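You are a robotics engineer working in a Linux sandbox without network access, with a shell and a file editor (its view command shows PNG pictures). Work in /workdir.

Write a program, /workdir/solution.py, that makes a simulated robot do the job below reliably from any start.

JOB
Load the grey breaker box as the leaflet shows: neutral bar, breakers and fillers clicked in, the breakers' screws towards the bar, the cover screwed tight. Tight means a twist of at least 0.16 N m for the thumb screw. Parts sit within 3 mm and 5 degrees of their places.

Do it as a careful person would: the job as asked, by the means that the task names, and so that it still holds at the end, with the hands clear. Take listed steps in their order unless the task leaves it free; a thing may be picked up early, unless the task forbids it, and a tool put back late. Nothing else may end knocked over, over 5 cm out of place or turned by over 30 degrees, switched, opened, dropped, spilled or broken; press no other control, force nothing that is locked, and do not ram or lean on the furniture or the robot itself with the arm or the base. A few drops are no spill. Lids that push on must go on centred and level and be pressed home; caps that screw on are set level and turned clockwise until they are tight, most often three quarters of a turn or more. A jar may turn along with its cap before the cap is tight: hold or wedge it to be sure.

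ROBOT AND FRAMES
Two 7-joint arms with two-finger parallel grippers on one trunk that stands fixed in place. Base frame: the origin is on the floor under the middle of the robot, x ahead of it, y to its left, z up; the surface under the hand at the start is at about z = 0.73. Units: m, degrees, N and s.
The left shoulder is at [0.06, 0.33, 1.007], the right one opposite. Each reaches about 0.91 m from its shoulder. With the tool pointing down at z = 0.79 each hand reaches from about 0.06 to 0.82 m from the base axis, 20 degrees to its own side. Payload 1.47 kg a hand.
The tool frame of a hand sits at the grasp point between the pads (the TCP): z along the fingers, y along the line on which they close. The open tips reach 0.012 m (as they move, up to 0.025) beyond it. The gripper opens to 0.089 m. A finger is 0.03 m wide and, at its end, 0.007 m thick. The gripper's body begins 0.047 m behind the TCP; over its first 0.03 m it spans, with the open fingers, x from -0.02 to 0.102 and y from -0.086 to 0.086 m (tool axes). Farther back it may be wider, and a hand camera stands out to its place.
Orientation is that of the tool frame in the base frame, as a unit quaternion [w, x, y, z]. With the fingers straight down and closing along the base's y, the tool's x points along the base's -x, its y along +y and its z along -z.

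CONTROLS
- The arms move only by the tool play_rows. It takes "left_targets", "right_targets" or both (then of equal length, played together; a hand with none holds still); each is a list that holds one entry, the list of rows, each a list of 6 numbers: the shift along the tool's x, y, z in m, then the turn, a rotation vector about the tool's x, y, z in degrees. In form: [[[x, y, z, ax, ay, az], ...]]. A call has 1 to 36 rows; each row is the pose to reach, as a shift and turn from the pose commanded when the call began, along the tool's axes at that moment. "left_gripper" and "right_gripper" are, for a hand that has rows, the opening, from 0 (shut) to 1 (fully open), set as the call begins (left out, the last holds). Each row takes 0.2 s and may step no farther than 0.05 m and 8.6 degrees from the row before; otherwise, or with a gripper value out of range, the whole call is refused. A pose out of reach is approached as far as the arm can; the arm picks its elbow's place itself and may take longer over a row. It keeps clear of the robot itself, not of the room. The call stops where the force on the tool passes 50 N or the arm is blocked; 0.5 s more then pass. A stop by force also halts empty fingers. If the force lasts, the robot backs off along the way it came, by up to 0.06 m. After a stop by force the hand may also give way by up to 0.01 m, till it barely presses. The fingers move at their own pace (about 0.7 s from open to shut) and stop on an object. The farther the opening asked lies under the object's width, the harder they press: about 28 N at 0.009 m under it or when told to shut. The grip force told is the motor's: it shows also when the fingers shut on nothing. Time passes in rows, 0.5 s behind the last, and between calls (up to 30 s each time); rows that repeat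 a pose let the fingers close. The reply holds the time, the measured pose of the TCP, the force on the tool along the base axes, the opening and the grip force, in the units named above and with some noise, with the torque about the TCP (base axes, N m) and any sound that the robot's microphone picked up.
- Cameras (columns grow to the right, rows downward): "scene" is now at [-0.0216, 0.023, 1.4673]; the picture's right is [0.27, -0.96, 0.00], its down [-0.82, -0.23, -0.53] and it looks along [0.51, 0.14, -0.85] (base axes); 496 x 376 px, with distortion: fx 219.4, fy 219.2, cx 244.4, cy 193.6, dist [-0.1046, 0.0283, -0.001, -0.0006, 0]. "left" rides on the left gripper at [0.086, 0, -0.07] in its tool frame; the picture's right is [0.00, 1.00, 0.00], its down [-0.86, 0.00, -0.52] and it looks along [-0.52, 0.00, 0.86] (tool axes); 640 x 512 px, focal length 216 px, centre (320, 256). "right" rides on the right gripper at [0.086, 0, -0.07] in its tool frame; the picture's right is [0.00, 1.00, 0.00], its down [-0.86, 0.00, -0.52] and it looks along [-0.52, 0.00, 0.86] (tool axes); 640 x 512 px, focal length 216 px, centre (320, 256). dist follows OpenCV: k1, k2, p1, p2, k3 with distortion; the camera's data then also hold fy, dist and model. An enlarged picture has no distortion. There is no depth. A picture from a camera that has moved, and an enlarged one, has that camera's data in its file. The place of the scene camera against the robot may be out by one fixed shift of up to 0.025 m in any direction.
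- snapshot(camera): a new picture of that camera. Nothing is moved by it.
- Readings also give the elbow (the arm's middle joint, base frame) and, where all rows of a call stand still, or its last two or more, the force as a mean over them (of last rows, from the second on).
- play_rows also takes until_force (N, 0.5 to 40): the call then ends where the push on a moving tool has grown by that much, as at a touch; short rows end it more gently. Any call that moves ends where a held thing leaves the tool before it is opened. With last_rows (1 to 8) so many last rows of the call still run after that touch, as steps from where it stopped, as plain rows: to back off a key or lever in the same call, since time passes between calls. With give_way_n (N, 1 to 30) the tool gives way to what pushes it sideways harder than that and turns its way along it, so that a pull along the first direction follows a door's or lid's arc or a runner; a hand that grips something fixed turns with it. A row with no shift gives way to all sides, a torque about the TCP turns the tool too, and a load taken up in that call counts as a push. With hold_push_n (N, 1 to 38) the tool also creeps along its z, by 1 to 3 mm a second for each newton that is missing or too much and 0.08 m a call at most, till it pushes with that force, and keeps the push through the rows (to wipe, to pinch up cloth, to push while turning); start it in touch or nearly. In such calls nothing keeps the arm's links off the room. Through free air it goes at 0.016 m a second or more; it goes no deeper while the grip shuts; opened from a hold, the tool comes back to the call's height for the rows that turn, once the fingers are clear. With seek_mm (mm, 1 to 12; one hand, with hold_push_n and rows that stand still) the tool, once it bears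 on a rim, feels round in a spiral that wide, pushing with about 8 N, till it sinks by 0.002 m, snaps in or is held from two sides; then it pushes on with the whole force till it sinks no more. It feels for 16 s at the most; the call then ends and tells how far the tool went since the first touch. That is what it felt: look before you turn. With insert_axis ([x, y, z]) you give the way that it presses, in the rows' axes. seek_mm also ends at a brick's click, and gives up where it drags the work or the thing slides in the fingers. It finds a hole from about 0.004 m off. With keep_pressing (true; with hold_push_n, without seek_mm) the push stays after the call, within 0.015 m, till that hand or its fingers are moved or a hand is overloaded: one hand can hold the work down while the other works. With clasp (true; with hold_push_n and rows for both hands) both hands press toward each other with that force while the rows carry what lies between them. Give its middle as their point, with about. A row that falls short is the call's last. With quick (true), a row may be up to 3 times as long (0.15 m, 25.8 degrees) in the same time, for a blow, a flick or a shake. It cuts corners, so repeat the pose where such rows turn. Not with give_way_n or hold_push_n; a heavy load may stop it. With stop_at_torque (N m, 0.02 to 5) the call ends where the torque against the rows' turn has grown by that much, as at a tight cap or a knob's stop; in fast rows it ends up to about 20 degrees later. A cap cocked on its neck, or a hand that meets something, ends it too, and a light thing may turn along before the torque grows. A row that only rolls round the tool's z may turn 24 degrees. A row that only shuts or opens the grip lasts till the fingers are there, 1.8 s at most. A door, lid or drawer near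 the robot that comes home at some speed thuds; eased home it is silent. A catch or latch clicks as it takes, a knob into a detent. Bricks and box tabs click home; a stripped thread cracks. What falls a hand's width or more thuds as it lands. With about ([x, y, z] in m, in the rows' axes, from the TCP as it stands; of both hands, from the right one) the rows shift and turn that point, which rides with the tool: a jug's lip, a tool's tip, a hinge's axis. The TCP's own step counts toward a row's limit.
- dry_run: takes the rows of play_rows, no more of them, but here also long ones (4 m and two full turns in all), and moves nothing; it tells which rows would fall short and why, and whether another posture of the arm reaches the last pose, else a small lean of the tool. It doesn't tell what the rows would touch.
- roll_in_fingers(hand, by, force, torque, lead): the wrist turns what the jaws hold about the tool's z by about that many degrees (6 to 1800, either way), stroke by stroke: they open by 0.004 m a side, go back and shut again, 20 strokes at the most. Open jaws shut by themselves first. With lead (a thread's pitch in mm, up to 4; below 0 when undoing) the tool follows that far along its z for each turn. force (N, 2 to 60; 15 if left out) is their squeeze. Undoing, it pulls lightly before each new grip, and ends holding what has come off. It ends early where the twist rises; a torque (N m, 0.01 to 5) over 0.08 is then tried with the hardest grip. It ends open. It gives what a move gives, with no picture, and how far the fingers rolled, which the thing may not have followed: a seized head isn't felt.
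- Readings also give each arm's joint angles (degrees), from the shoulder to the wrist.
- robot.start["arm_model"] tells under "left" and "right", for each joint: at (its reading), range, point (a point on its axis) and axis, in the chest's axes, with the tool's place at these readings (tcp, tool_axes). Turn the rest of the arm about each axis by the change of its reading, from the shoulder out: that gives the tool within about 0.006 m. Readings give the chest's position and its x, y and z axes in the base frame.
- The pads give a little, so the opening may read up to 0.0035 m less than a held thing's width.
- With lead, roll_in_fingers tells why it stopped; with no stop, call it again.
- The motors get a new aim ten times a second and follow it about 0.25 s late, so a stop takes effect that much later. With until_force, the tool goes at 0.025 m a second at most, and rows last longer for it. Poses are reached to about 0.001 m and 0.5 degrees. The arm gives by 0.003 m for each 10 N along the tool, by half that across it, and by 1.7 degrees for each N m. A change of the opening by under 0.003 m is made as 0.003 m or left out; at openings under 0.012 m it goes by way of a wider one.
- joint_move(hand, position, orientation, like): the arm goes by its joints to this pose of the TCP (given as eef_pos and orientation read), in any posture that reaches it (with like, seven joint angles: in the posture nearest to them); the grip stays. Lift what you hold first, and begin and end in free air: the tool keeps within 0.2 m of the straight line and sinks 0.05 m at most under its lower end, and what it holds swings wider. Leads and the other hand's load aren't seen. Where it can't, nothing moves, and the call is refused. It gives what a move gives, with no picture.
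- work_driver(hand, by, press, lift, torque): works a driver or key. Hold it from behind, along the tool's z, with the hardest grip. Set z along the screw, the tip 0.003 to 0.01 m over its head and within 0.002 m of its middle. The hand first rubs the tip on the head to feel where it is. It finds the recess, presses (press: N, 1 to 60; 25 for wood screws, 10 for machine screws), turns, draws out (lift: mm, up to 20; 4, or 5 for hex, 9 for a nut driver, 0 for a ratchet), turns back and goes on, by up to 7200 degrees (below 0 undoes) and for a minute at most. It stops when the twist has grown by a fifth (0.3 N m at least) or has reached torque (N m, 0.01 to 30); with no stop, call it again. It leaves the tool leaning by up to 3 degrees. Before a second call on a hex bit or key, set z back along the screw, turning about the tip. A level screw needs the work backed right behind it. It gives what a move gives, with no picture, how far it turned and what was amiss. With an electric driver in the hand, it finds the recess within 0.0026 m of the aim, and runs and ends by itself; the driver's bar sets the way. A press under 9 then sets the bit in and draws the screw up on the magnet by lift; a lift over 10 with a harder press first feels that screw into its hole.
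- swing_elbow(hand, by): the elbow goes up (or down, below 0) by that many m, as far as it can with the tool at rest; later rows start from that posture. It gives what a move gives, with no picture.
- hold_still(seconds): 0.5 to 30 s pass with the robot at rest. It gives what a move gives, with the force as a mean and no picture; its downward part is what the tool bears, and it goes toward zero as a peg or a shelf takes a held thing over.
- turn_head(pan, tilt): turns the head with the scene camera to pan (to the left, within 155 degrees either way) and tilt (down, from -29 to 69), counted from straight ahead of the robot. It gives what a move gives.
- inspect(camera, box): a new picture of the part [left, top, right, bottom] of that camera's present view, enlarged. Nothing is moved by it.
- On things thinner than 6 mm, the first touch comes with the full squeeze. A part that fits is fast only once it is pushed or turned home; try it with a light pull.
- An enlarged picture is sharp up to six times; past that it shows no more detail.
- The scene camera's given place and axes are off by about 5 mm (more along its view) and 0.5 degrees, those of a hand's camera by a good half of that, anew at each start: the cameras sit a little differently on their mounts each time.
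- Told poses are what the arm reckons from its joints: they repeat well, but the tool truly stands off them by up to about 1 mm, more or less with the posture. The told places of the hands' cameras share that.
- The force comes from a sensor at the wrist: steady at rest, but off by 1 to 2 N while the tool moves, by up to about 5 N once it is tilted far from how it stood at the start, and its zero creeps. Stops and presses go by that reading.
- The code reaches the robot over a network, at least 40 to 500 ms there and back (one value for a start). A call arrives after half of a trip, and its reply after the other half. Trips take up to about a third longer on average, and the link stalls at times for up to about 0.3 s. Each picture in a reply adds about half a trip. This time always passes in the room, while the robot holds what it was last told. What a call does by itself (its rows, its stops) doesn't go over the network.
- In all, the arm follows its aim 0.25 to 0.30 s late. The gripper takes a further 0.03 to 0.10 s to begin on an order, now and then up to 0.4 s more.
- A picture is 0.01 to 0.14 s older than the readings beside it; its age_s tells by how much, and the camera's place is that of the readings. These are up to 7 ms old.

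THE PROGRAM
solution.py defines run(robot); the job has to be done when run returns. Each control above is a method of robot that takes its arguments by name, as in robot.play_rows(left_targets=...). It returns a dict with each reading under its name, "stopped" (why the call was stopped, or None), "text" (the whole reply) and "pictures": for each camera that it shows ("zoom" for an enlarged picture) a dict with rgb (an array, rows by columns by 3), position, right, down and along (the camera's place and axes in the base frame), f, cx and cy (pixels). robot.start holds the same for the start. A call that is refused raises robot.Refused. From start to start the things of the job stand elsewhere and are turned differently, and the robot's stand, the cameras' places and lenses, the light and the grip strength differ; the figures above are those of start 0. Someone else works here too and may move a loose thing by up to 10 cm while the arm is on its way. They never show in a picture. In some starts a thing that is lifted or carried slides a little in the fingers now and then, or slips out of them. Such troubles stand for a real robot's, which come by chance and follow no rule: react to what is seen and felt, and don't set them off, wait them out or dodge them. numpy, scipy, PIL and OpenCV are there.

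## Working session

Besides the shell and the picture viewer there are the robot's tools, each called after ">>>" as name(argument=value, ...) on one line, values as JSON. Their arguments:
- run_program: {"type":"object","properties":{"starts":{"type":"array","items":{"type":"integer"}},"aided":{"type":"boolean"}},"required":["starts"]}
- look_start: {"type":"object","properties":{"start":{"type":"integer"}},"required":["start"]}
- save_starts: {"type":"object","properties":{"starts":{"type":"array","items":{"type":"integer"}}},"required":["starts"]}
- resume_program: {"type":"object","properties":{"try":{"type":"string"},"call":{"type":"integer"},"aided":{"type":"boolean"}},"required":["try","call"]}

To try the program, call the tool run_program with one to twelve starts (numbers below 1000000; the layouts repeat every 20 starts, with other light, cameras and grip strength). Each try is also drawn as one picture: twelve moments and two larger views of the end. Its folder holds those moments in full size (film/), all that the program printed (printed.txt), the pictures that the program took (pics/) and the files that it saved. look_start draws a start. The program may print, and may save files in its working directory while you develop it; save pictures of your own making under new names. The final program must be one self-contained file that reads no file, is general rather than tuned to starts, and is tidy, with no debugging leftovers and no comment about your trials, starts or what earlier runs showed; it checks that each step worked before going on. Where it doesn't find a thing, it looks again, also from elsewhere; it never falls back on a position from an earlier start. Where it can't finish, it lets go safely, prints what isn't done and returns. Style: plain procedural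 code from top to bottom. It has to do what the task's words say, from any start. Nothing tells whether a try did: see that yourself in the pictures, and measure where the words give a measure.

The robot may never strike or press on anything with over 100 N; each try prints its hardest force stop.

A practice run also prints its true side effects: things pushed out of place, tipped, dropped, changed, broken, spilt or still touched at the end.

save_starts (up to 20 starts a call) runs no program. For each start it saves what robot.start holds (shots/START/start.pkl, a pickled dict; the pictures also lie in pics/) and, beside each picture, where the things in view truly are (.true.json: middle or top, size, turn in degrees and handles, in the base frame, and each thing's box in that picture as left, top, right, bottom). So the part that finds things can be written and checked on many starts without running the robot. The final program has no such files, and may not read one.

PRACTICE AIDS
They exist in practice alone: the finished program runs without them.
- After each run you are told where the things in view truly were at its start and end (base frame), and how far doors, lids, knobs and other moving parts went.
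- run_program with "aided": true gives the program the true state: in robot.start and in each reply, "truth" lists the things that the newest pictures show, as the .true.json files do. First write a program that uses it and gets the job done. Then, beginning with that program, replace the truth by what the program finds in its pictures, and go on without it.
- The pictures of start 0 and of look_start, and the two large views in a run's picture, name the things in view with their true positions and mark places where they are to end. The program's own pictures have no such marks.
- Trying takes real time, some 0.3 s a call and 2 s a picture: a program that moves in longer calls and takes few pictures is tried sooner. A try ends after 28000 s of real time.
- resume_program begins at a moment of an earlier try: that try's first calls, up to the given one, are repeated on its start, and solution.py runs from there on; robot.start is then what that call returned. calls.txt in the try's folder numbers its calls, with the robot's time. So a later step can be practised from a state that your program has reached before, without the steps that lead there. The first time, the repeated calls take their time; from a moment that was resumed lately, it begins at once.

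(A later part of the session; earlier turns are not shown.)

```bash
cd /workdir; cat src/k_handling.py src/l_job.py
```

```text
# ---------------------------------------------------------------- taking, passing on and setting down

def same_place(thing, first, second):
    distance, angle = apart(first, second, SHAPES[thing["kind"]]["middle"])
    return distance < 0.004 and angle < 5


def let_go(world, hand, back=0.08):
    """Opens the fingers a little and draws the hand back along them."""
    for thing in in_state(world, hand):
        thing.update(pose=pose_of(world, thing), state="loose")
    set_fingers(world, {hand: opened(reading(world, hand, "grip_width"))})
    go_straight(world, hand, tool(world, hand) @ shift(z=-back))


def close_in(world, hand, thing, index):
    """Goes in from the backed-off pose and grips the thing by that grasp."""
    grasp, width, _, use = (column[index] for column in grasps(thing["kind"]))
    goal = pose_of(world, thing) @ grasp
    move(world, {hand: backed_off(goal)}, rest=0)
    move(world, {hand: goal}, rest=3, until_force=6)
    if 0.0007 < apart(tool(world, hand), goal)[0] < 0.003:
        move(world, {hand: goal})
    if apart(tool(world, hand), goal)[0] < 0.003:
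        set_fingers(world, {hand: 0.0})
        if -0.004 < reading(world, hand, "grip_width") - width < 0.003:
            thing.update(state=hand, grip=grasp, width=width, use=use)
            return
        set_fingers(world, {hand: opened(width)})
    move(world, {hand: backed_off(tool(world, hand))})
    if thing["state"] == "loose":
        thing["state"] = "lost"
    raise Mishap(f"the {hand} hand missed the {thing['kind']}")


def take(world, hand, thing, index):
    """Grips a loose thing after a fresh look. Tells whether it did; not so if the thing lies otherwise than planned."""
    grasp, width = (column[index] for column in grasps(thing["kind"])[:2])
    planned = thing["pose"]
    park(world, OTHER[hand])
    set_fingers(world, {hand: opened(width)})
    travel(world, hand, backed_off(planned @ grasp), [planned @ grasp])
    wide = look(world, hand)
    check_place(world, thing, [close_up(world, hand, thing) if thing["kind"] in MAIN_CLASS else wide])
    about = [other for other in small_loose(world) if other is not thing
             and np.linalg.norm(middle_of(world, other) - (planned @ grasp)[:3, 3]) < 0.2]
    if world["mishaps"] < 3 and note_missing(world, [wide], about):
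        raise Mishap("the things round about have been moved")
    if not same_place(thing, planned, thing["pose"]):
        return False
    close_in(world, hand, thing, index)
    return True


def twist(world, thing, degrees):
    """Turns a held screw clockwise about its axis."""
    start = tool(world, thing["state"])
    go(world, thing["state"], [start @ step for step in twists(thing["grip"], *np.linspace(0, degrees, 8)[1:])])


def comes_free(world, thing, degrees=0):
    """Raises a held thing a little, gently, with a twist if need be. If it is caught, the tool goes back."""
    hand, start = thing["state"], tool(world, thing["state"])
    raised = shift(z=0.008) @ start @ twists(thing["grip"], degrees)[0]
    stopped = move(world, {hand: raised}, step=0.001, rest=1, until_force=6)["stopped"]
    check_hold(world, hand)
    if stopped:
        move(world, {hand: shift(z=start[2, 3] - tool(world, hand)[2, 3]) @ tool(world, hand)})
    return not stopped


def lift(world, thing):
    """Lifts a thing just gripped, unless it is caught. A standing screw is turned off any thread as it goes."""
    hand, standing = thing["state"], thing["kind"] == "screw" and thing["pose"][2, 2] > 0.9
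    if standing:
        twist(world, thing, -45)
    if not comes_free(world, thing, -15 if standing else 0):
        let_go(world, hand)
        raise Mishap(f"the {thing['kind']} is caught")
    go_straight(world, hand, shift(z=0.077) @ tool(world, hand))


def hand_over(world, thing, index):
    """Passes a held thing to the other hand, unless a look shows that it sits otherwise than planned."""
    giver, taker = thing["state"], OTHER[thing["state"]]
    grasp, width = (column[index] for column in grasps(thing["kind"])[:2])
    planned = meeting_poses(world, giver, thing["grip"], grasp[None])[0]
    park(world, taker)
    set_fingers(world, {taker: opened(width)})
    travel(world, giver, planned @ thing["grip"])
    travel(world, taker, backed_off(planned @ grasp), [planned @ grasp])
    act(world, "hold_still", seconds=0.5)
    check_hold(world, giver)
    check_grip(world, thing, [close_up(world, hand, thing) for hand in HANDS])
    if same_place(thing, planned, pose_of(world, thing)):
        close_in(world, taker, thing, index)
        let_go(world, giver, 0.1)
        check_hold(world, taker)


def fetch(world, thing, goals, use, depth=0):
    """Gets a thing into a hand that can put it at one of the goals. Gives that goal."""
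    for _ in range(8):
        if thing["kind"] == "bar" and thing["state"] == "loose" and not thing["studied"]:
            study_bar(world, thing)
        _, steps, goal = plan(world, thing, goals, use)
        if not steps and depth < 2:
            make_way(world, thing, goals, use, depth + 1)
        elif not steps:
            break
        elif thing["state"] == "loose":
            hand, index = steps[0]
            if take(world, hand, thing, index):
                lift(world, thing)
        elif len(steps) > 1:
            hand_over(world, thing, steps[1][1])
        else:
            park(world, OTHER[thing["state"]])
            return goal
    if thing["state"] == "loose":
        thing["state"] = "lost"
    raise Mishap(f"no way is found to bring the {thing['kind']} to its place")


def aside_goals(world, thing, reserved=()):
    """Free places for a thing, as it lies. A screw is tipped toward lying on its tip and its head's rim."""
    kind, up, lies = thing["kind"], pose_of(world, thing)[2, :3], resting_poses(thing["kind"])[:3]
    if thing["state"] == "loose":
        lies = [max(resting_poses(kind), key=lambda lie: lie[2, :3] @ up)]
        reserved = [*reserved, (SHAPES[kind], thing["pose"])]
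    if kind == "screw":
        lies = [lying(kind, "x", degrees) for degrees in ((55, 35) if up[2] > -0.3 else (110,))]
    return free_places(world, thing, [turn("z", yaw) @ lie for lie in lies for yaw in range(0, 360, 45)], reserved)


def make_way(world, thing, goals, use, depth):
    """Where a thing cannot be brought to its goals, moves a neighbour that is in the way, or else the thing."""
    if thing["state"] == "loose":
        distances = [(np.linalg.norm(middle_of(world, other) - middle_of(world, thing)), other)
                     for other in small_loose(world) if other is not thing and other["kind"] != "screw"]
        near = [other for distance, other in sorted(distances, key=lambda pair: pair[0]) if distance < 0.14]
        for ignored in [[other] for other in near] + [near] * bool(near):
            if plan(world, thing, goals, use, ignored)[1]:
                for other in ignored:
                    if plan(world, other, aside_goals(world, other), CARRY)[1]:
                        return set_down(world, other, aside_goals(world, other), depth)
    set_down(world, thing, aside_goals(world, thing), depth)


def set_down(world, thing, goals, depth=0):
    """Brings a thing to one of the goals and leaves it there."""
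    if not goals:
        raise Mishap(f"there is no room for the {thing['kind']}")
    goal = fetch(world, thing, goals, CARRY, depth)
    hand = thing["state"]
    travel(world, hand, shift(z=0.085) @ goal @ thing["grip"], [goal @ thing["grip"]])
    if thing["kind"] in MAIN_CLASS:
        check_grip(world, thing, [close_up(world, hand, thing)])
    idle = force_on(world, hand)
    go_straight(world, hand, shift(z=0.075) @ goal @ thing["grip"])
    move(world, {hand: shift(z=0.008) @ goal @ thing["grip"]}, until_force=6)
    height = lower_to_touch(world, hand, goal @ thing["grip"])
    ease_off(world, hand, idle)
    if height > 0.006:
        go_straight(world, hand, shift(z=0.08) @ tool(world, hand))
        raise Mishap(f"something lies where the {thing['kind']} was to go")
    let_go(world, hand)
    thing["pose"] = goal
    if thing["kind"] == "screw":
        thing["state"] = "lost"
        raise Mishap("the screw had to be laid down")


# ---------------------------------------------------------------- the steps of the job

LAYOUT = [("green", 0.5), ("red", 2), ("blue", 3), ("red", 4), ("red", 6), ("blue", 7), ("blue", 8)]
FILLER_SLOTS = (5, 9)
NEAR_BY = [(0, 0), (1.3, 0), (-1.3, 0), (0, 1.3), (0, -1.3), (1.3, 1.3), (1.3, -1.3), (-1.3, 1.3), (-1.3, -1.3),
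           (2.6, 0), (-2.6, 0), (0, 2.6), (0, -2.6)]
PRESS_POINTS = {"bar": (0, 0, 18), "filler": (0, 0, 27), **dict.fromkeys(BREAKERS, (0, -13, 63.2))}


def slot_seat(slot, height=SLOT_Z):
    return placed(np.eye(4), (slot - 4.5) * PITCH, SLOT_Y - 0.4, height)


def both_ways(seat):
    return [seat, seat @ turn("z", 180)]


def handiest(world, kind, goals):
    """The thing of this kind to work on next: one that is in a hand, or the one that is easiest to get."""
    for thing in in_state(world, *HANDS):
        if thing["kind"] == kind:
            return thing
        set_down(world, thing, aside_goals(world, thing))
    things = [thing for thing in in_state(world, "loose") if thing["kind"] == kind]
    if not things:
        world["searched"] = False
        raise Mishap(f"no {kind} is to be seen")
    return min(things, key=lambda thing: (plan(world, thing, goals, SEAT)[0], thing["pose"][2, 2]))


def hold_over(world, thing, seats):
    """Brings a thing over one of its seats and looks at both. Gives the seat."""
    for _ in range(4):
        goal = fetch(world, thing, [world["housing"]["pose"] @ seat for seat in seats], SEAT)
        hand, seat = thing["state"], inverse(world["housing"]["pose"]) @ goal
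        travel(world, hand, shift(z=0.085) @ goal @ thing["grip"], [goal @ thing["grip"]])
        views = [look(world, hand), close_up(world, hand, thing, 0.03)]
        check_grip(world, thing, views[1:])
        check_place(world, world["housing"], views)
        if len(plan(world, thing, [world["housing"]["pose"] @ seat], SEAT)[1]) == 1:
            return seat
    raise Mishap(f"the {thing['kind']} cannot be held over its seat")


def thread_holds(world, thing):
    """Turns a screw forward a little and tugs at it. Tells whether a thread holds it; if not, turns it back."""
    twist(world, thing, 45)
    if not comes_free(world, thing):
        return True
    twist(world, thing, -45)
    return False


def lower_into(world, thing, seat):
    """Lowers a held thing into its seat, feeling round for it. Gives the force on the tool in free air.

    A breaker comes down a little aside from its neighbour.
    """
    hand, goal, screw = thing["state"], world["housing"]["pose"] @ seat, thing["kind"] == "screw"
    aside = 1.4 if thing["kind"] in BREAKERS else 0.0
    go_straight(world, hand, placed(goal, aside, 0, 80) @ thing["grip"])
    idle = force_on(world, hand)
    if not move(world, {hand: placed(goal, aside, 0, 13) @ thing["grip"]}, until_force=6)["stopped"]:
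        for x, y in np.multiply(NEAR_BY[:10] if aside or screw else NEAR_BY, 2 if screw else 1) + (aside / 4, 0):
            go_straight(world, hand, placed(goal, x, y, 12) @ thing["grip"])
            height = lower_to_touch(world, hand, placed(goal, x, y) @ thing["grip"])
            ease_off(world, hand, idle)
            if thread_holds(world, thing) if screw else height < 0.003:
                return idle
    check_hold(world, hand)
    go_straight(world, hand, shift(z=0.085) @ goal @ thing["grip"])
    if screw and world["mishaps"] % 2:
        set_down(world, thing, aside_goals(world, thing))
    raise Mishap(f"the {thing['kind']} does not go into its seat")


def clipped_things(world):
    return [thing for thing in in_state(world, "seated") if thing["kind"] in PRESS_POINTS]


def all_clicked(world):
    """Whether a snap has been heard for each seated thing, and one more for each that popped out again."""
    return world["snaps"] - world["pops"] >= len(clipped_things(world))


def press(world, hand, idle, most):
    """Pushes down, harder and harder, until all has clicked or the force is most; then eases off."""
    for _ in range(12):
        if all_clicked(world) or (force_on(world, hand) - idle)[2] > most:
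            break
        push_step(world, hand, idle, 0.0025)
    ease_off(world, hand, idle)


def press_home(world, thing):
    """Presses a thing that sits in its seat with the shut fingertips."""
    point = placed(pose_of(world, thing), *PRESS_POINTS[thing["kind"]])
    goals = [pose @ DOWN @ shift(z=-tip_depth(0.0)) for pose in both_ways(point)]
    hand, goal = min(itertools.product(HANDS, goals),
                     key=lambda pair: strain(world, *pair) + 5 * apart(tool(world, pair[0]), pair[1])[0])
    park(world, OTHER[hand])
    set_fingers(world, {hand: 0.0})
    travel(world, hand, shift(z=0.035) @ goal, [goal])
    idle = force_on(world, hand)
    move(world, {hand: shift(z=0.008) @ goal}, until_force=6)
    if lower_to_touch(world, hand, goal) < 0.004:
        press(world, hand, idle, 38)
    go_straight(world, hand, shift(z=0.07) @ goal)


def press_all_home(world, near):
    """Presses the seated things, those near this one first, until all have clicked."""
    distances = [np.linalg.norm(middle_of(world, thing) - middle_of(world, near)) for thing in clipped_things(world)]
    for index in np.argsort(distances):
        if not all_clicked(world):
            press_home(world, clipped_things(world)[index])


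def click_in(world, kind, seats):
    thing = handiest(world, kind, [world["housing"]["pose"] @ seat for seat in seats])
    seat = hold_over(world, thing, seats)
    hand = thing["state"]
    idle = lower_into(world, thing, seat)
    thing.update(state="seated", seat=seat)
    press(world, hand, idle, 27)
    let_go(world, hand)
    press_all_home(world, thing)
    if not all_clicked(world):
        thing.update(pose=pose_of(world, thing), state="loose")
        raise Mishap(f"the {kind} does not click in")


def pull_housing(world):
    """Draws the housing nearer if some of its seats are out of reach."""
    housing = world["housing"]
    seats = [placed(np.eye(4), *hole, 190) for hole in HOLES] + [placed(np.eye(4), 0, HOLDER_Y, 165)]
    for pull in np.arange(0.0, 0.2, 0.01):
        goal = shift(*-pull * world["board"][:3, 1]) @ housing["pose"]
        stretch = np.array([wrist_state(hand, goal @ seats @ DOWN)[0] for hand in HANDS])
        if stretch.min(0).max() < (0.62 if pull else 0.638):
            break
    if not pull:
        return
    lane = [(SHAPES["housing"], shift(*-back * world["board"][:3, 1]) @ housing["pose"])
            for back in (pull / 2, pull, pull + 0.015)]
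    for thing in small_loose(world):
        if thing["kind"] != "screw" and clearance(SHAPES[thing["kind"]], thing["pose"], lane[:2])[0] < 0.006:
            set_down(world, thing, aside_goals(world, thing, lane))
    steps = plan(world, housing, [goal], CARRY)[1]
    if not steps or not take(world, steps[0][0], housing, steps[0][1]):
        raise Mishap("the housing cannot be gripped")
    hand = housing["state"]
    move(world, {hand: shift(*-pull * world["board"][:3, 1]) @ tool(world, hand)}, step=0.008)
    let_go(world, hand, 0.12)
    check_place(world, world["housing"], [look(world, hand)])


def handle_grips(world, poses):
    """For each hand the best grip on a handle of the cover that suits all these poses of it, or None."""
    table, widths, costs, _ = grasps("handles")
    fixed, loose, grips = fixtures(world, world["cover"]), shapes_of(world, small_loose(world)), {}
    for hand in HANDS:
        total = costs + sum(np.where(SIDE[hand] * (pose @ table - pose)[:, 1, 3] > 0.1,
                                     working_costs(world, hand, pose @ table, widths, fixed, loose), np.inf)
                            for pose in poses)
        if np.isinf(total.min()):
            return None
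        grips[hand] = table[total.argmin()]
    return grips


def carry_cover(world, grips, goal, step=0.025, **options):
    """Moves the cover with both hands in step."""
    starts = {hand: tool(world, hand) @ inverse(grip) for hand, grip in grips.items()}
    distance, angle = apart(starts["left"], goal)
    count = int(max(distance / step, angle / 2)) + 1
    ways = {hand: [nudged(start, share * step_between(start, goal, np.zeros(3)), start[:3, 3]) @ grips[hand]
                   for share in np.arange(1, count + 1) / count] for hand, start in starts.items()}
    stopped = follow(world, ways, rest=3, **options)["stopped"]
    if min(reading(world, hand, "grip_width") for hand in HANDS) < 0.044:
        raise Mishap("the cover has slipped out of a hand")
    return stopped


def cover_height(world, grips, goal):
    return max((tool(world, hand) - goal @ grip)[2, 3] for hand, grip in grips.items())


def put_cover_on(world):
    cover, housing = world["cover"], world["housing"]
    if cover["state"] != "loose" or not handle_grips(world, [cover["pose"], housing["pose"] @ COVER_SEAT]):
        places = free_places(world, cover, [turn("z", heading(housing["pose"]) + yaw) for yaw in (0, -8, 8)], count=8)
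        set_down(world, cover, [pose for pose in places if handle_grips(world, [pose, housing["pose"] @ COVER_SEAT])])
    grips = handle_grips(world, [cover["pose"], housing["pose"] @ COVER_SEAT])
    if not grips:
        raise Mishap("the cover's handles are out of reach")
    planned = cover["pose"]
    set_fingers(world, dict.fromkeys(HANDS, 0.066))
    park(world, "right")
    for hand in HANDS:
        travel(world, hand, backed_off(planned @ grips[hand]), [planned @ grips[hand]])
    check_place(world, cover, [look(world, hand) for hand in HANDS])
    if not same_place(cover, planned, cover["pose"]):
        raise Mishap("the cover lies otherwise than it did")
    stopped = move(world, {hand: cover["pose"] @ grip for hand, grip in grips.items()}, until_force=6)["stopped"]
    set_fingers(world, dict.fromkeys(HANDS, 0.066 if stopped else 0.0))
    try:
        if any(abs(reading(world, hand, "grip_width") - 0.049) > 0.003 for hand in HANDS):
            raise Mishap("the hands missed the cover's handles")
        cover.update(state="left", grip=grips["left"], width=0.05, use=CARRY)
        carry_cover(world, grips, levelled(cover["pose"], BOARD_Z + 0.1))
        carry_cover(world, grips, shift(z=0.044) @ housing["pose"] @ COVER_SEAT)
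        views = [look(world, hand) for hand in HANDS]
        check_place(world, world["housing"], views)
        pose, match = fit(SHAPES["cover"], pose_of(world, cover), views, scene_of(world, cover),
                          stiffness((5, 5, 3), (3, 2, 2), housing["pose"][:3, :3]))
        if match > 0.4:
            grips = {hand: inverse(pose) @ tool(world, hand) for hand in HANDS}
        goal = housing["pose"] @ COVER_SEAT
        for x, y in NEAR_BY:
            carry_cover(world, grips, placed(goal, x, y, 26))
            carry_cover(world, grips, placed(goal, x, y, -5), 0.002, until_force=6)
            if cover_height(world, grips, goal) < 0.0022:
                cover.update(state="seated", seat=COVER_SEAT)
                break
        else:
            carry_cover(world, grips, shift(z=0.044) @ goal)
            carry_cover(world, grips, levelled(planned, BOARD_Z + 0.1))
            carry_cover(world, grips, shift(z=-0.003) @ planned, 0.004, until_force=6)
            raise Mishap("the cover does not go on")
    finally:
        if cover["state"] != "seated":
            cover["state"] = "lost"
        set_fingers(world, dict.fromkeys(HANDS, 0.066))
        move(world, {hand: backed_off(tool(world, hand)) for hand in HANDS})


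def hole_stretch(world, hand, hole):
    return wrist_state(hand, placed(world["housing"]["pose"], *hole, 190) @ DOWN)[0]


def stand_screw(world, thing, hole, for_good):
    """Leaves a screw standing in a hole; caught by the thread if it is to stay there."""
    seat = hold_over(world, thing, hole_seats(hole))
    lower_into(world, thing, seat)
    if not for_good:
        twist(world, thing, -45)
    let_go(world, thing["state"])
    thing["pose"] = world["housing"]["pose"] @ seat


def bring_screw(world, hole):
    """Gets a screw to stand in the hole. A free hole serves to pass it to the other hand."""
    thing = handiest(world, "screw", hole_goals(world, hole))
    free = [other for other in world["free holes"] if other != hole and not screw_standing(world, other)]
    if free and not plan(world, thing, hole_goals(world, hole), SEAT)[1]:
        relay = min(free, key=lambda other: max(hole_stretch(world, hand, other) for hand in HANDS))
        thing = handiest(world, "screw", hole_goals(world, relay))
        stand_screw(world, thing, relay, False)
    stand_screw(world, thing, hole, True)
    return thing


def screw_in(world, hole):
    """Sets a screw in the hole, grips it anew and turns it until it is tight, and stays so at a second try."""
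    thing = screw_standing(world, hole) or bring_screw(world, hole)
    steps = plan(world, thing, [thing["pose"]], TURN)[1]
    if not steps or not take(world, steps[0][0], thing, steps[0][1]):
        raise Mishap("the screw in the hole cannot be gripped")
    hand, seat = thing["state"], hole_seats(hole)[0]
    thing["state"] = "loose"
    begun, tight = tool(world, hand), 0
    for _ in range(5):
        move(world, {hand: frame(begun[:3, :3], (*begun[:2, 3], tool(world, hand)[2, 3]))})
        stopped = act(world, "roll_in_fingers", hand=hand, by=1100, lead=1.0, torque=0.25)["stopped"] or ""
        tight = tight + 1 if "twist" in stopped else 0
        if tight == 2 or "nothing" in stopped or begun[2, 3] - tool(world, hand)[2, 3] > 0.008:
            break
    set_fingers(world, {hand: opened(thing["width"])})
    go_straight(world, hand, shift(z=0.085) @ tool(world, hand))
    if tight < 2:
        raise Mishap("the screw does not draw tight")
    thing.update(state="seated", seat=placed(seat, z=-5.6))
    world["free holes"].remove(hole)


def carry_out(world, step, *arguments):
    """Does a step, trying again after a mishap, with a fresh search if a thing has gone missing."""
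    for attempt in range(8):
        world["mishaps"], missing = attempt, len(in_state(world, "lost"))
        try:
            if missing and not world["searched"]:
                search(world)
                missing = len(in_state(world, "lost"))
            if world["housing"]["state"] == "lost" or world["cover"]["state"] == "lost":
                world["searched"] = False
                raise Mishap("the housing or the cover is not to be seen")
            return step(world, *arguments)
        except (Mishap, world["robot"].Refused) as mishap:
            if attempt == 7:
                raise
            print(f"Trying again: {mishap}")
            world["searched"] &= len(in_state(world, "lost")) <= missing
```

```bash
cd /workdir; cat src/z_run.py src/h_world.py src/j_travel.py
```

```text
def new_world(robot):
    housing, cover = new_thing("housing"), new_thing("cover")
    kit = ["bar"] + [kind for kind, _ in LAYOUT] + ["screw"] * len(HOLES) + ["filler"] * len(FILLER_SLOTS)
    return {"robot": robot, "readings": dict(robot.start), "snaps": 0, "pops": 0, "mishaps": 0,
            "searched": False, "board": None,
            "mounts": {hand: np.eye(4) for hand in HANDS}, "barred": {hand: [] for hand in HANDS},
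            "focus": {hand: robot.start["pictures"][hand]["f"] for hand in HANDS}, "free holes": list(HOLES),
            "housing": housing, "cover": cover, "things": [housing, cover] + [new_thing(kind) for kind in kit]}


def steps_of(world):
    """The steps of the leaflet in their order: name, function and arguments."""
    steps = [("housing within reach", pull_housing),
             ("neutral bar", click_in, "bar", both_ways(placed(np.eye(4), 0, HOLDER_Y, HOLDER_Z)))]
    steps += [(f"{kind} breaker in slot {int(slot) + 1}", click_in, kind, [slot_seat(slot)]) for kind, slot in LAYOUT]
    steps += [("cover", put_cover_on)]
    holes = sorted(HOLES, key=lambda hole: -hole_stretch(world, "right", hole))
    steps += [(f"thumb screw {number + 1}", screw_in, hole) for number, hole in enumerate(holes)]
    return steps + [(f"filler in slot {slot + 1}", click_in, "filler", both_ways(slot_seat(slot, 58.0)))
                    for slot in FILLER_SLOTS]


def clear_hands(world):
    """Sets down whatever is still held, if need be where it is, and takes the hands away."""
    for hand in HANDS:
        with contextlib.suppress(Mishap, world["robot"].Refused):
            for thing in in_state(world, hand):
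                set_down(world, thing, aside_goals(world, thing))
        with contextlib.suppress(Mishap, world["robot"].Refused):
            if in_state(world, hand):
                move(world, {hand: shift(z=BOARD_Z - tool(world, hand)[2, 3]) @ tool(world, hand)}, until_force=4)
                let_go(world, hand)
            if world["board"] is not None:
                park(world, hand)


def run(robot):
    world = new_world(robot)
    steps = [("the whole box",)]
    try:
        survey(world)
        steps = steps_of(world)
        while steps:
            carry_out(world, *steps[0][1:])
            steps.pop(0)
    except (Mishap, robot.Refused) as mishap:
        print(f"Stopped: {mishap}. Not done: {', '.join(step[0] for step in steps)}.")
    clear_hands(world)


# ---------------------------------------------------------------- what is known about the things

def new_thing(kind, pose=None):
    """state is "loose", "lost", "seated" (in or on the housing) or the hand that holds it."""
    return {"kind": kind, "pose": pose, "state": "lost" if pose is None else "loose"}


def pose_of(world, thing):
    if thing["state"] in HANDS:
        return tool(world, thing["state"]) @ inverse(thing["grip"])
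    return world["housing"]["pose"] @ thing["seat"] if thing["state"] == "seated" else thing["pose"]


def middle_of(world, thing):
    return carry(pose_of(world, thing), SHAPES[thing["kind"]]["middle"])


def in_state(world, *states):
    return [thing for thing in world["things"] if thing["state"] in states]


def shapes_of(world, things, *without):
    return [(SHAPES[thing["kind"]], pose_of(world, thing)) for thing in things
            if thing["state"] != "lost" and not any(thing is other for other in without)]


def scene_of(world, *without):
    """The board and all things whose place is known, as (shape, pose) pairs."""
    return [(SHAPES["board"], world["board"])] + shapes_of(world, world["things"], *without)


def fittings_of(world, thing):
    return [(SHAPES[part["kind"]], part["seat"]) for part in in_state(world, "seated") if thing is world["housing"]]


def small_loose(world):
    return [thing for thing in in_state(world, "loose") if thing["kind"] in MAIN_CLASS]


def fixtures(world, *without):
    """What the hands must keep clear of, but for the small loose things."""
    large = [thing for thing in in_state(world, "loose") if thing["kind"] not in MAIN_CLASS]
    return ([(GROUND, world["board"]), (SHAPES["board"], world["board"]), (LEAFLET, world["leaflet"])]
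            + shapes_of(world, large + in_state(world, "seated"), *without))


def hole_seats(hole):
    """A screw that stands in this hole of the cover, on its thread."""
    return [placed(COVER_SEAT, *hole, COVER_TOP - 3.8) @ turn("z", yaw) for yaw in range(0, 360, 30)]


def hole_goals(world, hole):
    return [world["housing"]["pose"] @ seat for seat in hole_seats(hole)]


def screw_standing(world, hole):
    """The loose screw that stands in this hole, if any."""
    return next((thing for thing in in_state(world, "loose") if thing["kind"] == "screw"
                 and apart(thing["pose"], hole_goals(world, hole)[0])[0] < 0.008), None)


# ---------------------------------------------------------------- getting about

PARKED_JOINTS = (-20, -31, -10, 140, -6, 71, -27)


def least_gaps(world, hand, poses):
    """The clearance of the hand and of what it holds at each pose."""
    poses, (own, other) = np.array(poses), hand_shapes(world)[::int(SIDE[hand])]
    scene = fixtures(world) + shapes_of(world, small_loose(world) + in_state(world, OTHER[hand])) + [other]
    riders = [(own[0], poses)] + [(SHAPES[thing["kind"]], poses @ inverse(thing["grip"]))
                                  for thing in in_state(world, hand)]
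    return np.min([clearance(form, places, scene, 0.015) for form, places in riders], 0)


def within_reach(world, hand, poses):
    rows = rows_for(tool(world, hand), poses[::-(len(poses) // 30 + 1)][::-1])
    return "every row is in reach" in act(world, "dry_run", **{f"{hand}_targets": rows})["text"]


def check_hold(world, hand):
    for thing in in_state(world, hand):
        if reading(world, hand, "grip_width") < thing["width"] - 0.005:
            thing.update(pose=pose_of(world, thing), state="lost")
            raise Mishap(f"the {thing['kind']} has slipped out of the {hand} hand")


def go(world, hand, poses, **options):
    """Follows the poses; being stopped on the way is a mishap."""
    reply = follow(world, {hand: poses}, rest=3, **options)
    check_hold(world, hand)
    if reply["stopped"]:
        raise Mishap(f"the {hand} hand was stopped: {reply['stopped']}")


def go_straight(world, hand, goal, **options):
    go(world, hand, way(tool(world, hand), goal), **options)


def find_way(world, hand, goal, onward=()):
    """Takes the hand to the goal, clear of all things, if it can go on to the onward poses from there."""
    start, roll = tool(world, hand), roll_to(world, hand, goal)
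    least = min(0.012, least_gaps(world, hand, [start, goal]).min() - 0.002)
    for level in (0.0, 0.92, 0.96, 1.01):
        up, over = (shift(z=max(level - pose[2, 3], 0)) @ pose for pose in (start, goal))
        legs = [(start, up, 0.0), (up, over, roll), (over, goal, 0.0)]
        if least_gaps(world, hand, [pose for leg in legs for pose in way(*leg, 0.018)]).min() < least:
            continue
        poses = [pose for leg in legs if not np.array_equal(*leg[:2]) for pose in way(*leg)] or [goal]
        if within_reach(world, hand, poses + [pose for leg in zip([goal, *onward], onward) for pose in way(*leg)]):
            go(world, hand, poses)
            distance, angle = apart(tool(world, hand), goal)
            return distance < 0.008 and angle < 3
    return False


def park(world, hand):
    """Takes the hand out of the way, and the arm to the posture with its elbow up."""
    goal = hovering(0.33, SIDE[hand] * 0.5, 1.0, 180)
    if apart(tool(world, hand), goal)[0] > 0.02 and not find_way(world, hand, goal):
        go_straight(world, hand, shift(z=max(0.99 - tool(world, hand)[2, 3], 0)) @ tool(world, hand))
    if np.abs(reading(world, hand, "joint angles") - PARKED_JOINTS).max() > 25:
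        act(world, "joint_move", hand=hand, position=goal[:3, 3].tolist(), like=list(PARKED_JOINTS),
            orientation=Rotation.from_matrix(goal[:3, :3]).as_quat(scalar_first=True).tolist())
        check_hold(world, hand)


def travel(world, hand, goal, onward=()):
    """Takes the hand to the goal; by way of its parking place if the arm is twisted or finds no way."""
    if abs(reading(world, hand, "joint angles")[2]) < 70 and find_way(world, hand, goal, onward):
        return
    park(world, hand)
    if not find_way(world, hand, goal, onward):
        world["barred"][hand].append(goal)
        raise Mishap(f"the {hand} hand finds no way to its goal")


def force_on(world, hand):
    return reading(world, hand, "contact_force")


def push_step(world, hand, idle, depth):
    """Lowers the tool's aim by depth, and gives way to the force from the side."""
    x, y, _ = 0.0003 * (force_on(world, hand) - idle)
    follow(world, {hand: [shift(*np.multiply((x, y, -depth), share)) @ tool(world, hand) for share in (0.5, 1)]}, 1)


def ease_off(world, hand, idle):
    """Raises the tool's aim until it bears no more than the idle force."""
    for _ in range(5):
        excess = (force_on(world, hand) - idle)[2]
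        if excess < 2:
            break
        push_step(world, hand, idle, -0.00045 * excess)


def lower_to_touch(world, hand, goal):
    """Lowers the tool gently to a little under the goal. Gives how far above it the tool was stopped."""
    move(world, {hand: shift(z=-0.005) @ goal}, step=0.0015, until_force=4)
    check_hold(world, hand)
    return tool(world, hand)[2, 3] - goal[2, 3]


# ---------------------------------------------------------------- looking for the things

def sweep(world, stops):
    """Takes a picture with each empty hand at each stop, given as poses for the left hand and the right."""
    hands, views = [hand for hand in HANDS if not in_state(world, hand)], []
    for poses in stops:
        move(world, {hand: poses[HANDS.index(hand)] for hand in hands}, rest=3)
        views += [look(world, hand) for hand in hands]
    return views


def levelled(pose, height):
    return shift(*pose[:2, 3], height) @ turn("z", heading(pose))


def locate_large(world, thing, views):
    pose, match = find_large(thing["kind"], views, fittings_of(world, thing))
    if match > 0.25:
        thing.update(pose=pose, state="loose")


def locate_small(world, views):
    lost = [thing for thing in in_state(world, "lost") if thing["kind"] in MAIN_CLASS]
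    if lost:
        for kind, pose in find_loose([thing["kind"] for thing in lost], views, scene_of(world)):
            thing = next(thing for thing in in_state(world, "lost") if thing["kind"] == kind)
            thing.update(pose=right_way_round(kind, pose, views, scene_of(world), 0.0), state="loose", studied=False)


def calibrate(world, views):
    things = [thing for thing in in_state(world, "loose") if abs(thing["pose"][2, :3]).max() > 0.9999]
    scene = shapes_of(world, things) + scene_of(world, *things)
    world["mounts"], poses = fit_mounts(scene, len(things), views)
    for thing, pose in zip(things, poses):
        thing["pose"] = pose


def survey(world):
    """Finds the housing, the cover and the board, how the cameras sit, and then the small things."""
    housing, cover, views = world["housing"], world["cover"], []
    for ahead in (0.0, 0.07, -0.08):
        views += sweep(world, [[shift(x=ahead) @ pose for pose in stop] for stop in first_stops()])
        for thing in (housing, cover):
            locate_large(world, thing, views)
        if housing["state"] == cover["state"] == "loose":
            break
    else:
        raise Mishap("the housing and the cover are not both to be seen")
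    world["board"] = levelled(cover["pose"], BOARD_Z)
    views += sweep(world, board_stops(world["board"]))
    calibrate(world, views)
    world["board"] = board = levelled(cover["pose"], BOARD_Z)
    locate_small(world, views)
    calibrate(world, views)
    back = carry(inverse(board) @ housing["pose"], SHAPES["housing"]["corners"])[:, 1].max()
    world["leaflet"] = board @ shift(y=max(back, 0.12), z=-0.012) @ turn("x", -27)
    near = carry(board, (0.33, -0.14, 0.0))
    world["meeting"] = np.array([np.clip(near[0], 0.36, 0.48), 0.02, 0.93])


def refit(world, thing, start, views, prior, reaches=(6, 3, 1.5)):
    """Fits a loose thing to the views, the housing with all that is seated in it."""
    fittings = fittings_of(world, thing)
    scene = scene_of(world, thing, *(in_state(world, "seated") if fittings else ()))
    return fit(SHAPES[thing["kind"]], start, views, scene, prior, reaches, fittings)


def note_missing(world, views, things):
    """Marks those things as lost that the views ought to show well but do not. Tells whether there are any."""
    missing = []
    for thing in things:
        form, pose, scene = SHAPES[thing["kind"]], thing["pose"], scene_of(world, thing)
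        whole = [view for view in views if in_picture(view, *pixels(view, carry(pose, form["corners"]))).all()]
        if (sum(len(outline(form, pose, view, scene)[0]) for view in whole) > 40
                and refit(world, thing, pose, whole, stiffness((2, 2, 0.5), (0.2, 0.2, 2)), (3, 1.5))[1] < 0.3):
            missing.append(thing)
    for thing in missing:
        thing["state"] = "lost"
    return bool(missing)


def locate_on_cover(world, views):
    """Looks for lost screws in the free holes, and for screws and fillers that lie on the cover."""
    for hole in world["free holes"]:
        lost = [thing for thing in in_state(world, "lost") if thing["kind"] == "screw"]
        if lost and not screw_standing(world, hole):
            pose, match = refit(world, lost[0], hole_goals(world, hole)[0], views, stiffness((1, 1, 3), [0.02] * 3))
            if match > 0.5:
                lost[0].update(pose=pose, state="loose")
    for thing in in_state(world, "lost"):
        if MAIN_CLASS.get(thing["kind"]) == "black":
            face = placed(pose_of(world, world["cover"]), z=COVER_TOP)
            pose, match = find_on_cover(thing["kind"], face, views, scene_of(world))
            if match > 0.5:
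                thing.update(pose=pose, state="loose")


def search(world):
    """Looks over the board again, from more and more sides, until no thing is missing."""
    for hand in HANDS:
        park(world, hand)
    views = []
    for stops in (board_stops(world["board"]), first_stops()):
        views += sweep(world, stops)
        note_missing(world, views, in_state(world, "loose"))
        for thing in in_state(world, "lost"):
            if thing["kind"] not in MAIN_CLASS:
                locate_large(world, thing, views)
        if world["cover"]["state"] == "seated" and world["housing"]["state"] == "loose":
            locate_on_cover(world, views)
        locate_small(world, views)
        if not in_state(world, "lost"):
            break
    world["searched"] = True


def close_up(world, hand, thing, more=0.015):
    return look(world, hand, middle_of(world, thing), SHAPES[thing["kind"]]["radius"] + more)


def check_place(world, thing, views):
    """Brings the pose of a thing that lies loose up to date."""
    start, prior = thing["pose"], RESTING
    if thing["kind"] not in MAIN_CLASS:
        start, prior = levelled(start, BOARD_Z if thing is world["housing"] else start[2, 3]), ABOUT_RESTING
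    pose, match = refit(world, thing, start, views, prior)
    if match < 0.35:
        thing["state"] = "lost"
        raise Mishap(f"the {thing['kind']} is not where it was")
    thing["pose"] = right_way_round(thing["kind"], pose, views, scene_of(world, thing), 0.6)


def check_grip(world, thing, views):
    """Finds how a held thing sits in the fingers: it may have slid along the pads or turned between them."""
    form, scene, own = SHAPES[thing["kind"]], scene_of(world, thing), tool(world, thing["state"])

    def best_fit(play, slips, reaches):
        starts = [own @ shift(x, 0, z) @ turn("y", angle) @ inverse(thing["grip"]) for x, z, angle in slips]
        return max((fit(form, start, views, scene, stiffness(*play, own[:3, :3]), reaches) for start in starts),
                   key=lambda found: found[1])

    screw = thing["kind"] == "screw"
    play = ((0.6, 0.5, 10), (0.3, 0.5, 0.3)) if screw else ((1.5, 0.7, 10), (0.3, 3, 0.3))
    pose, match = best_fit(play, [(0, z, 0) for z in (0, 0.005, 0.01)], (4, 3, 2, 1.5))
    if match < 0.62 and not screw:
        slips = [(x, z, angle) for x, z in ((0, 0), (0, 0.008), (0.008, 0), (-0.008, 0))
                 for angle in (-24, -12, 0, 12, 24)]
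        other, better = best_fit(((10, 1, 10), (0.5, 20, 0.5)), slips, (6, 3, 1.5))
        if better > match + 0.15:
            pose, match = other, better
    if match > 0.35:
        if thing["kind"] in BREAKERS:
            pose = right_way_round(thing["kind"], pose, views, scene, 0.5)
        thing["grip"] = inverse(pose) @ own


def study_bar(world, bar):
    """Looks at the bar from both sides to tell on which of them its screws are."""
    middle, views = middle_of(world, bar), []
    hand = min(HANDS, key=lambda hand: np.linalg.norm(SHOULDERS[hand] - middle))
    park(world, OTHER[hand])
    set_fingers(world, {hand: FULL_WIDTH})
    for side in (90, -90):
        stops = np.array([hovering(*middle[:2], 0.88, heading(bar["pose"]) + side + aside) for aside in (0, -35, 35)])
        travel(world, hand, stops[np.argmin(strain(world, hand, stops))])
        views.append(close_up(world, hand, bar))
    check_place(world, bar, views)
    bar.update(pose=right_way_round("bar", bar["pose"], views, scene_of(world, bar), 0.0), studied=True)
```

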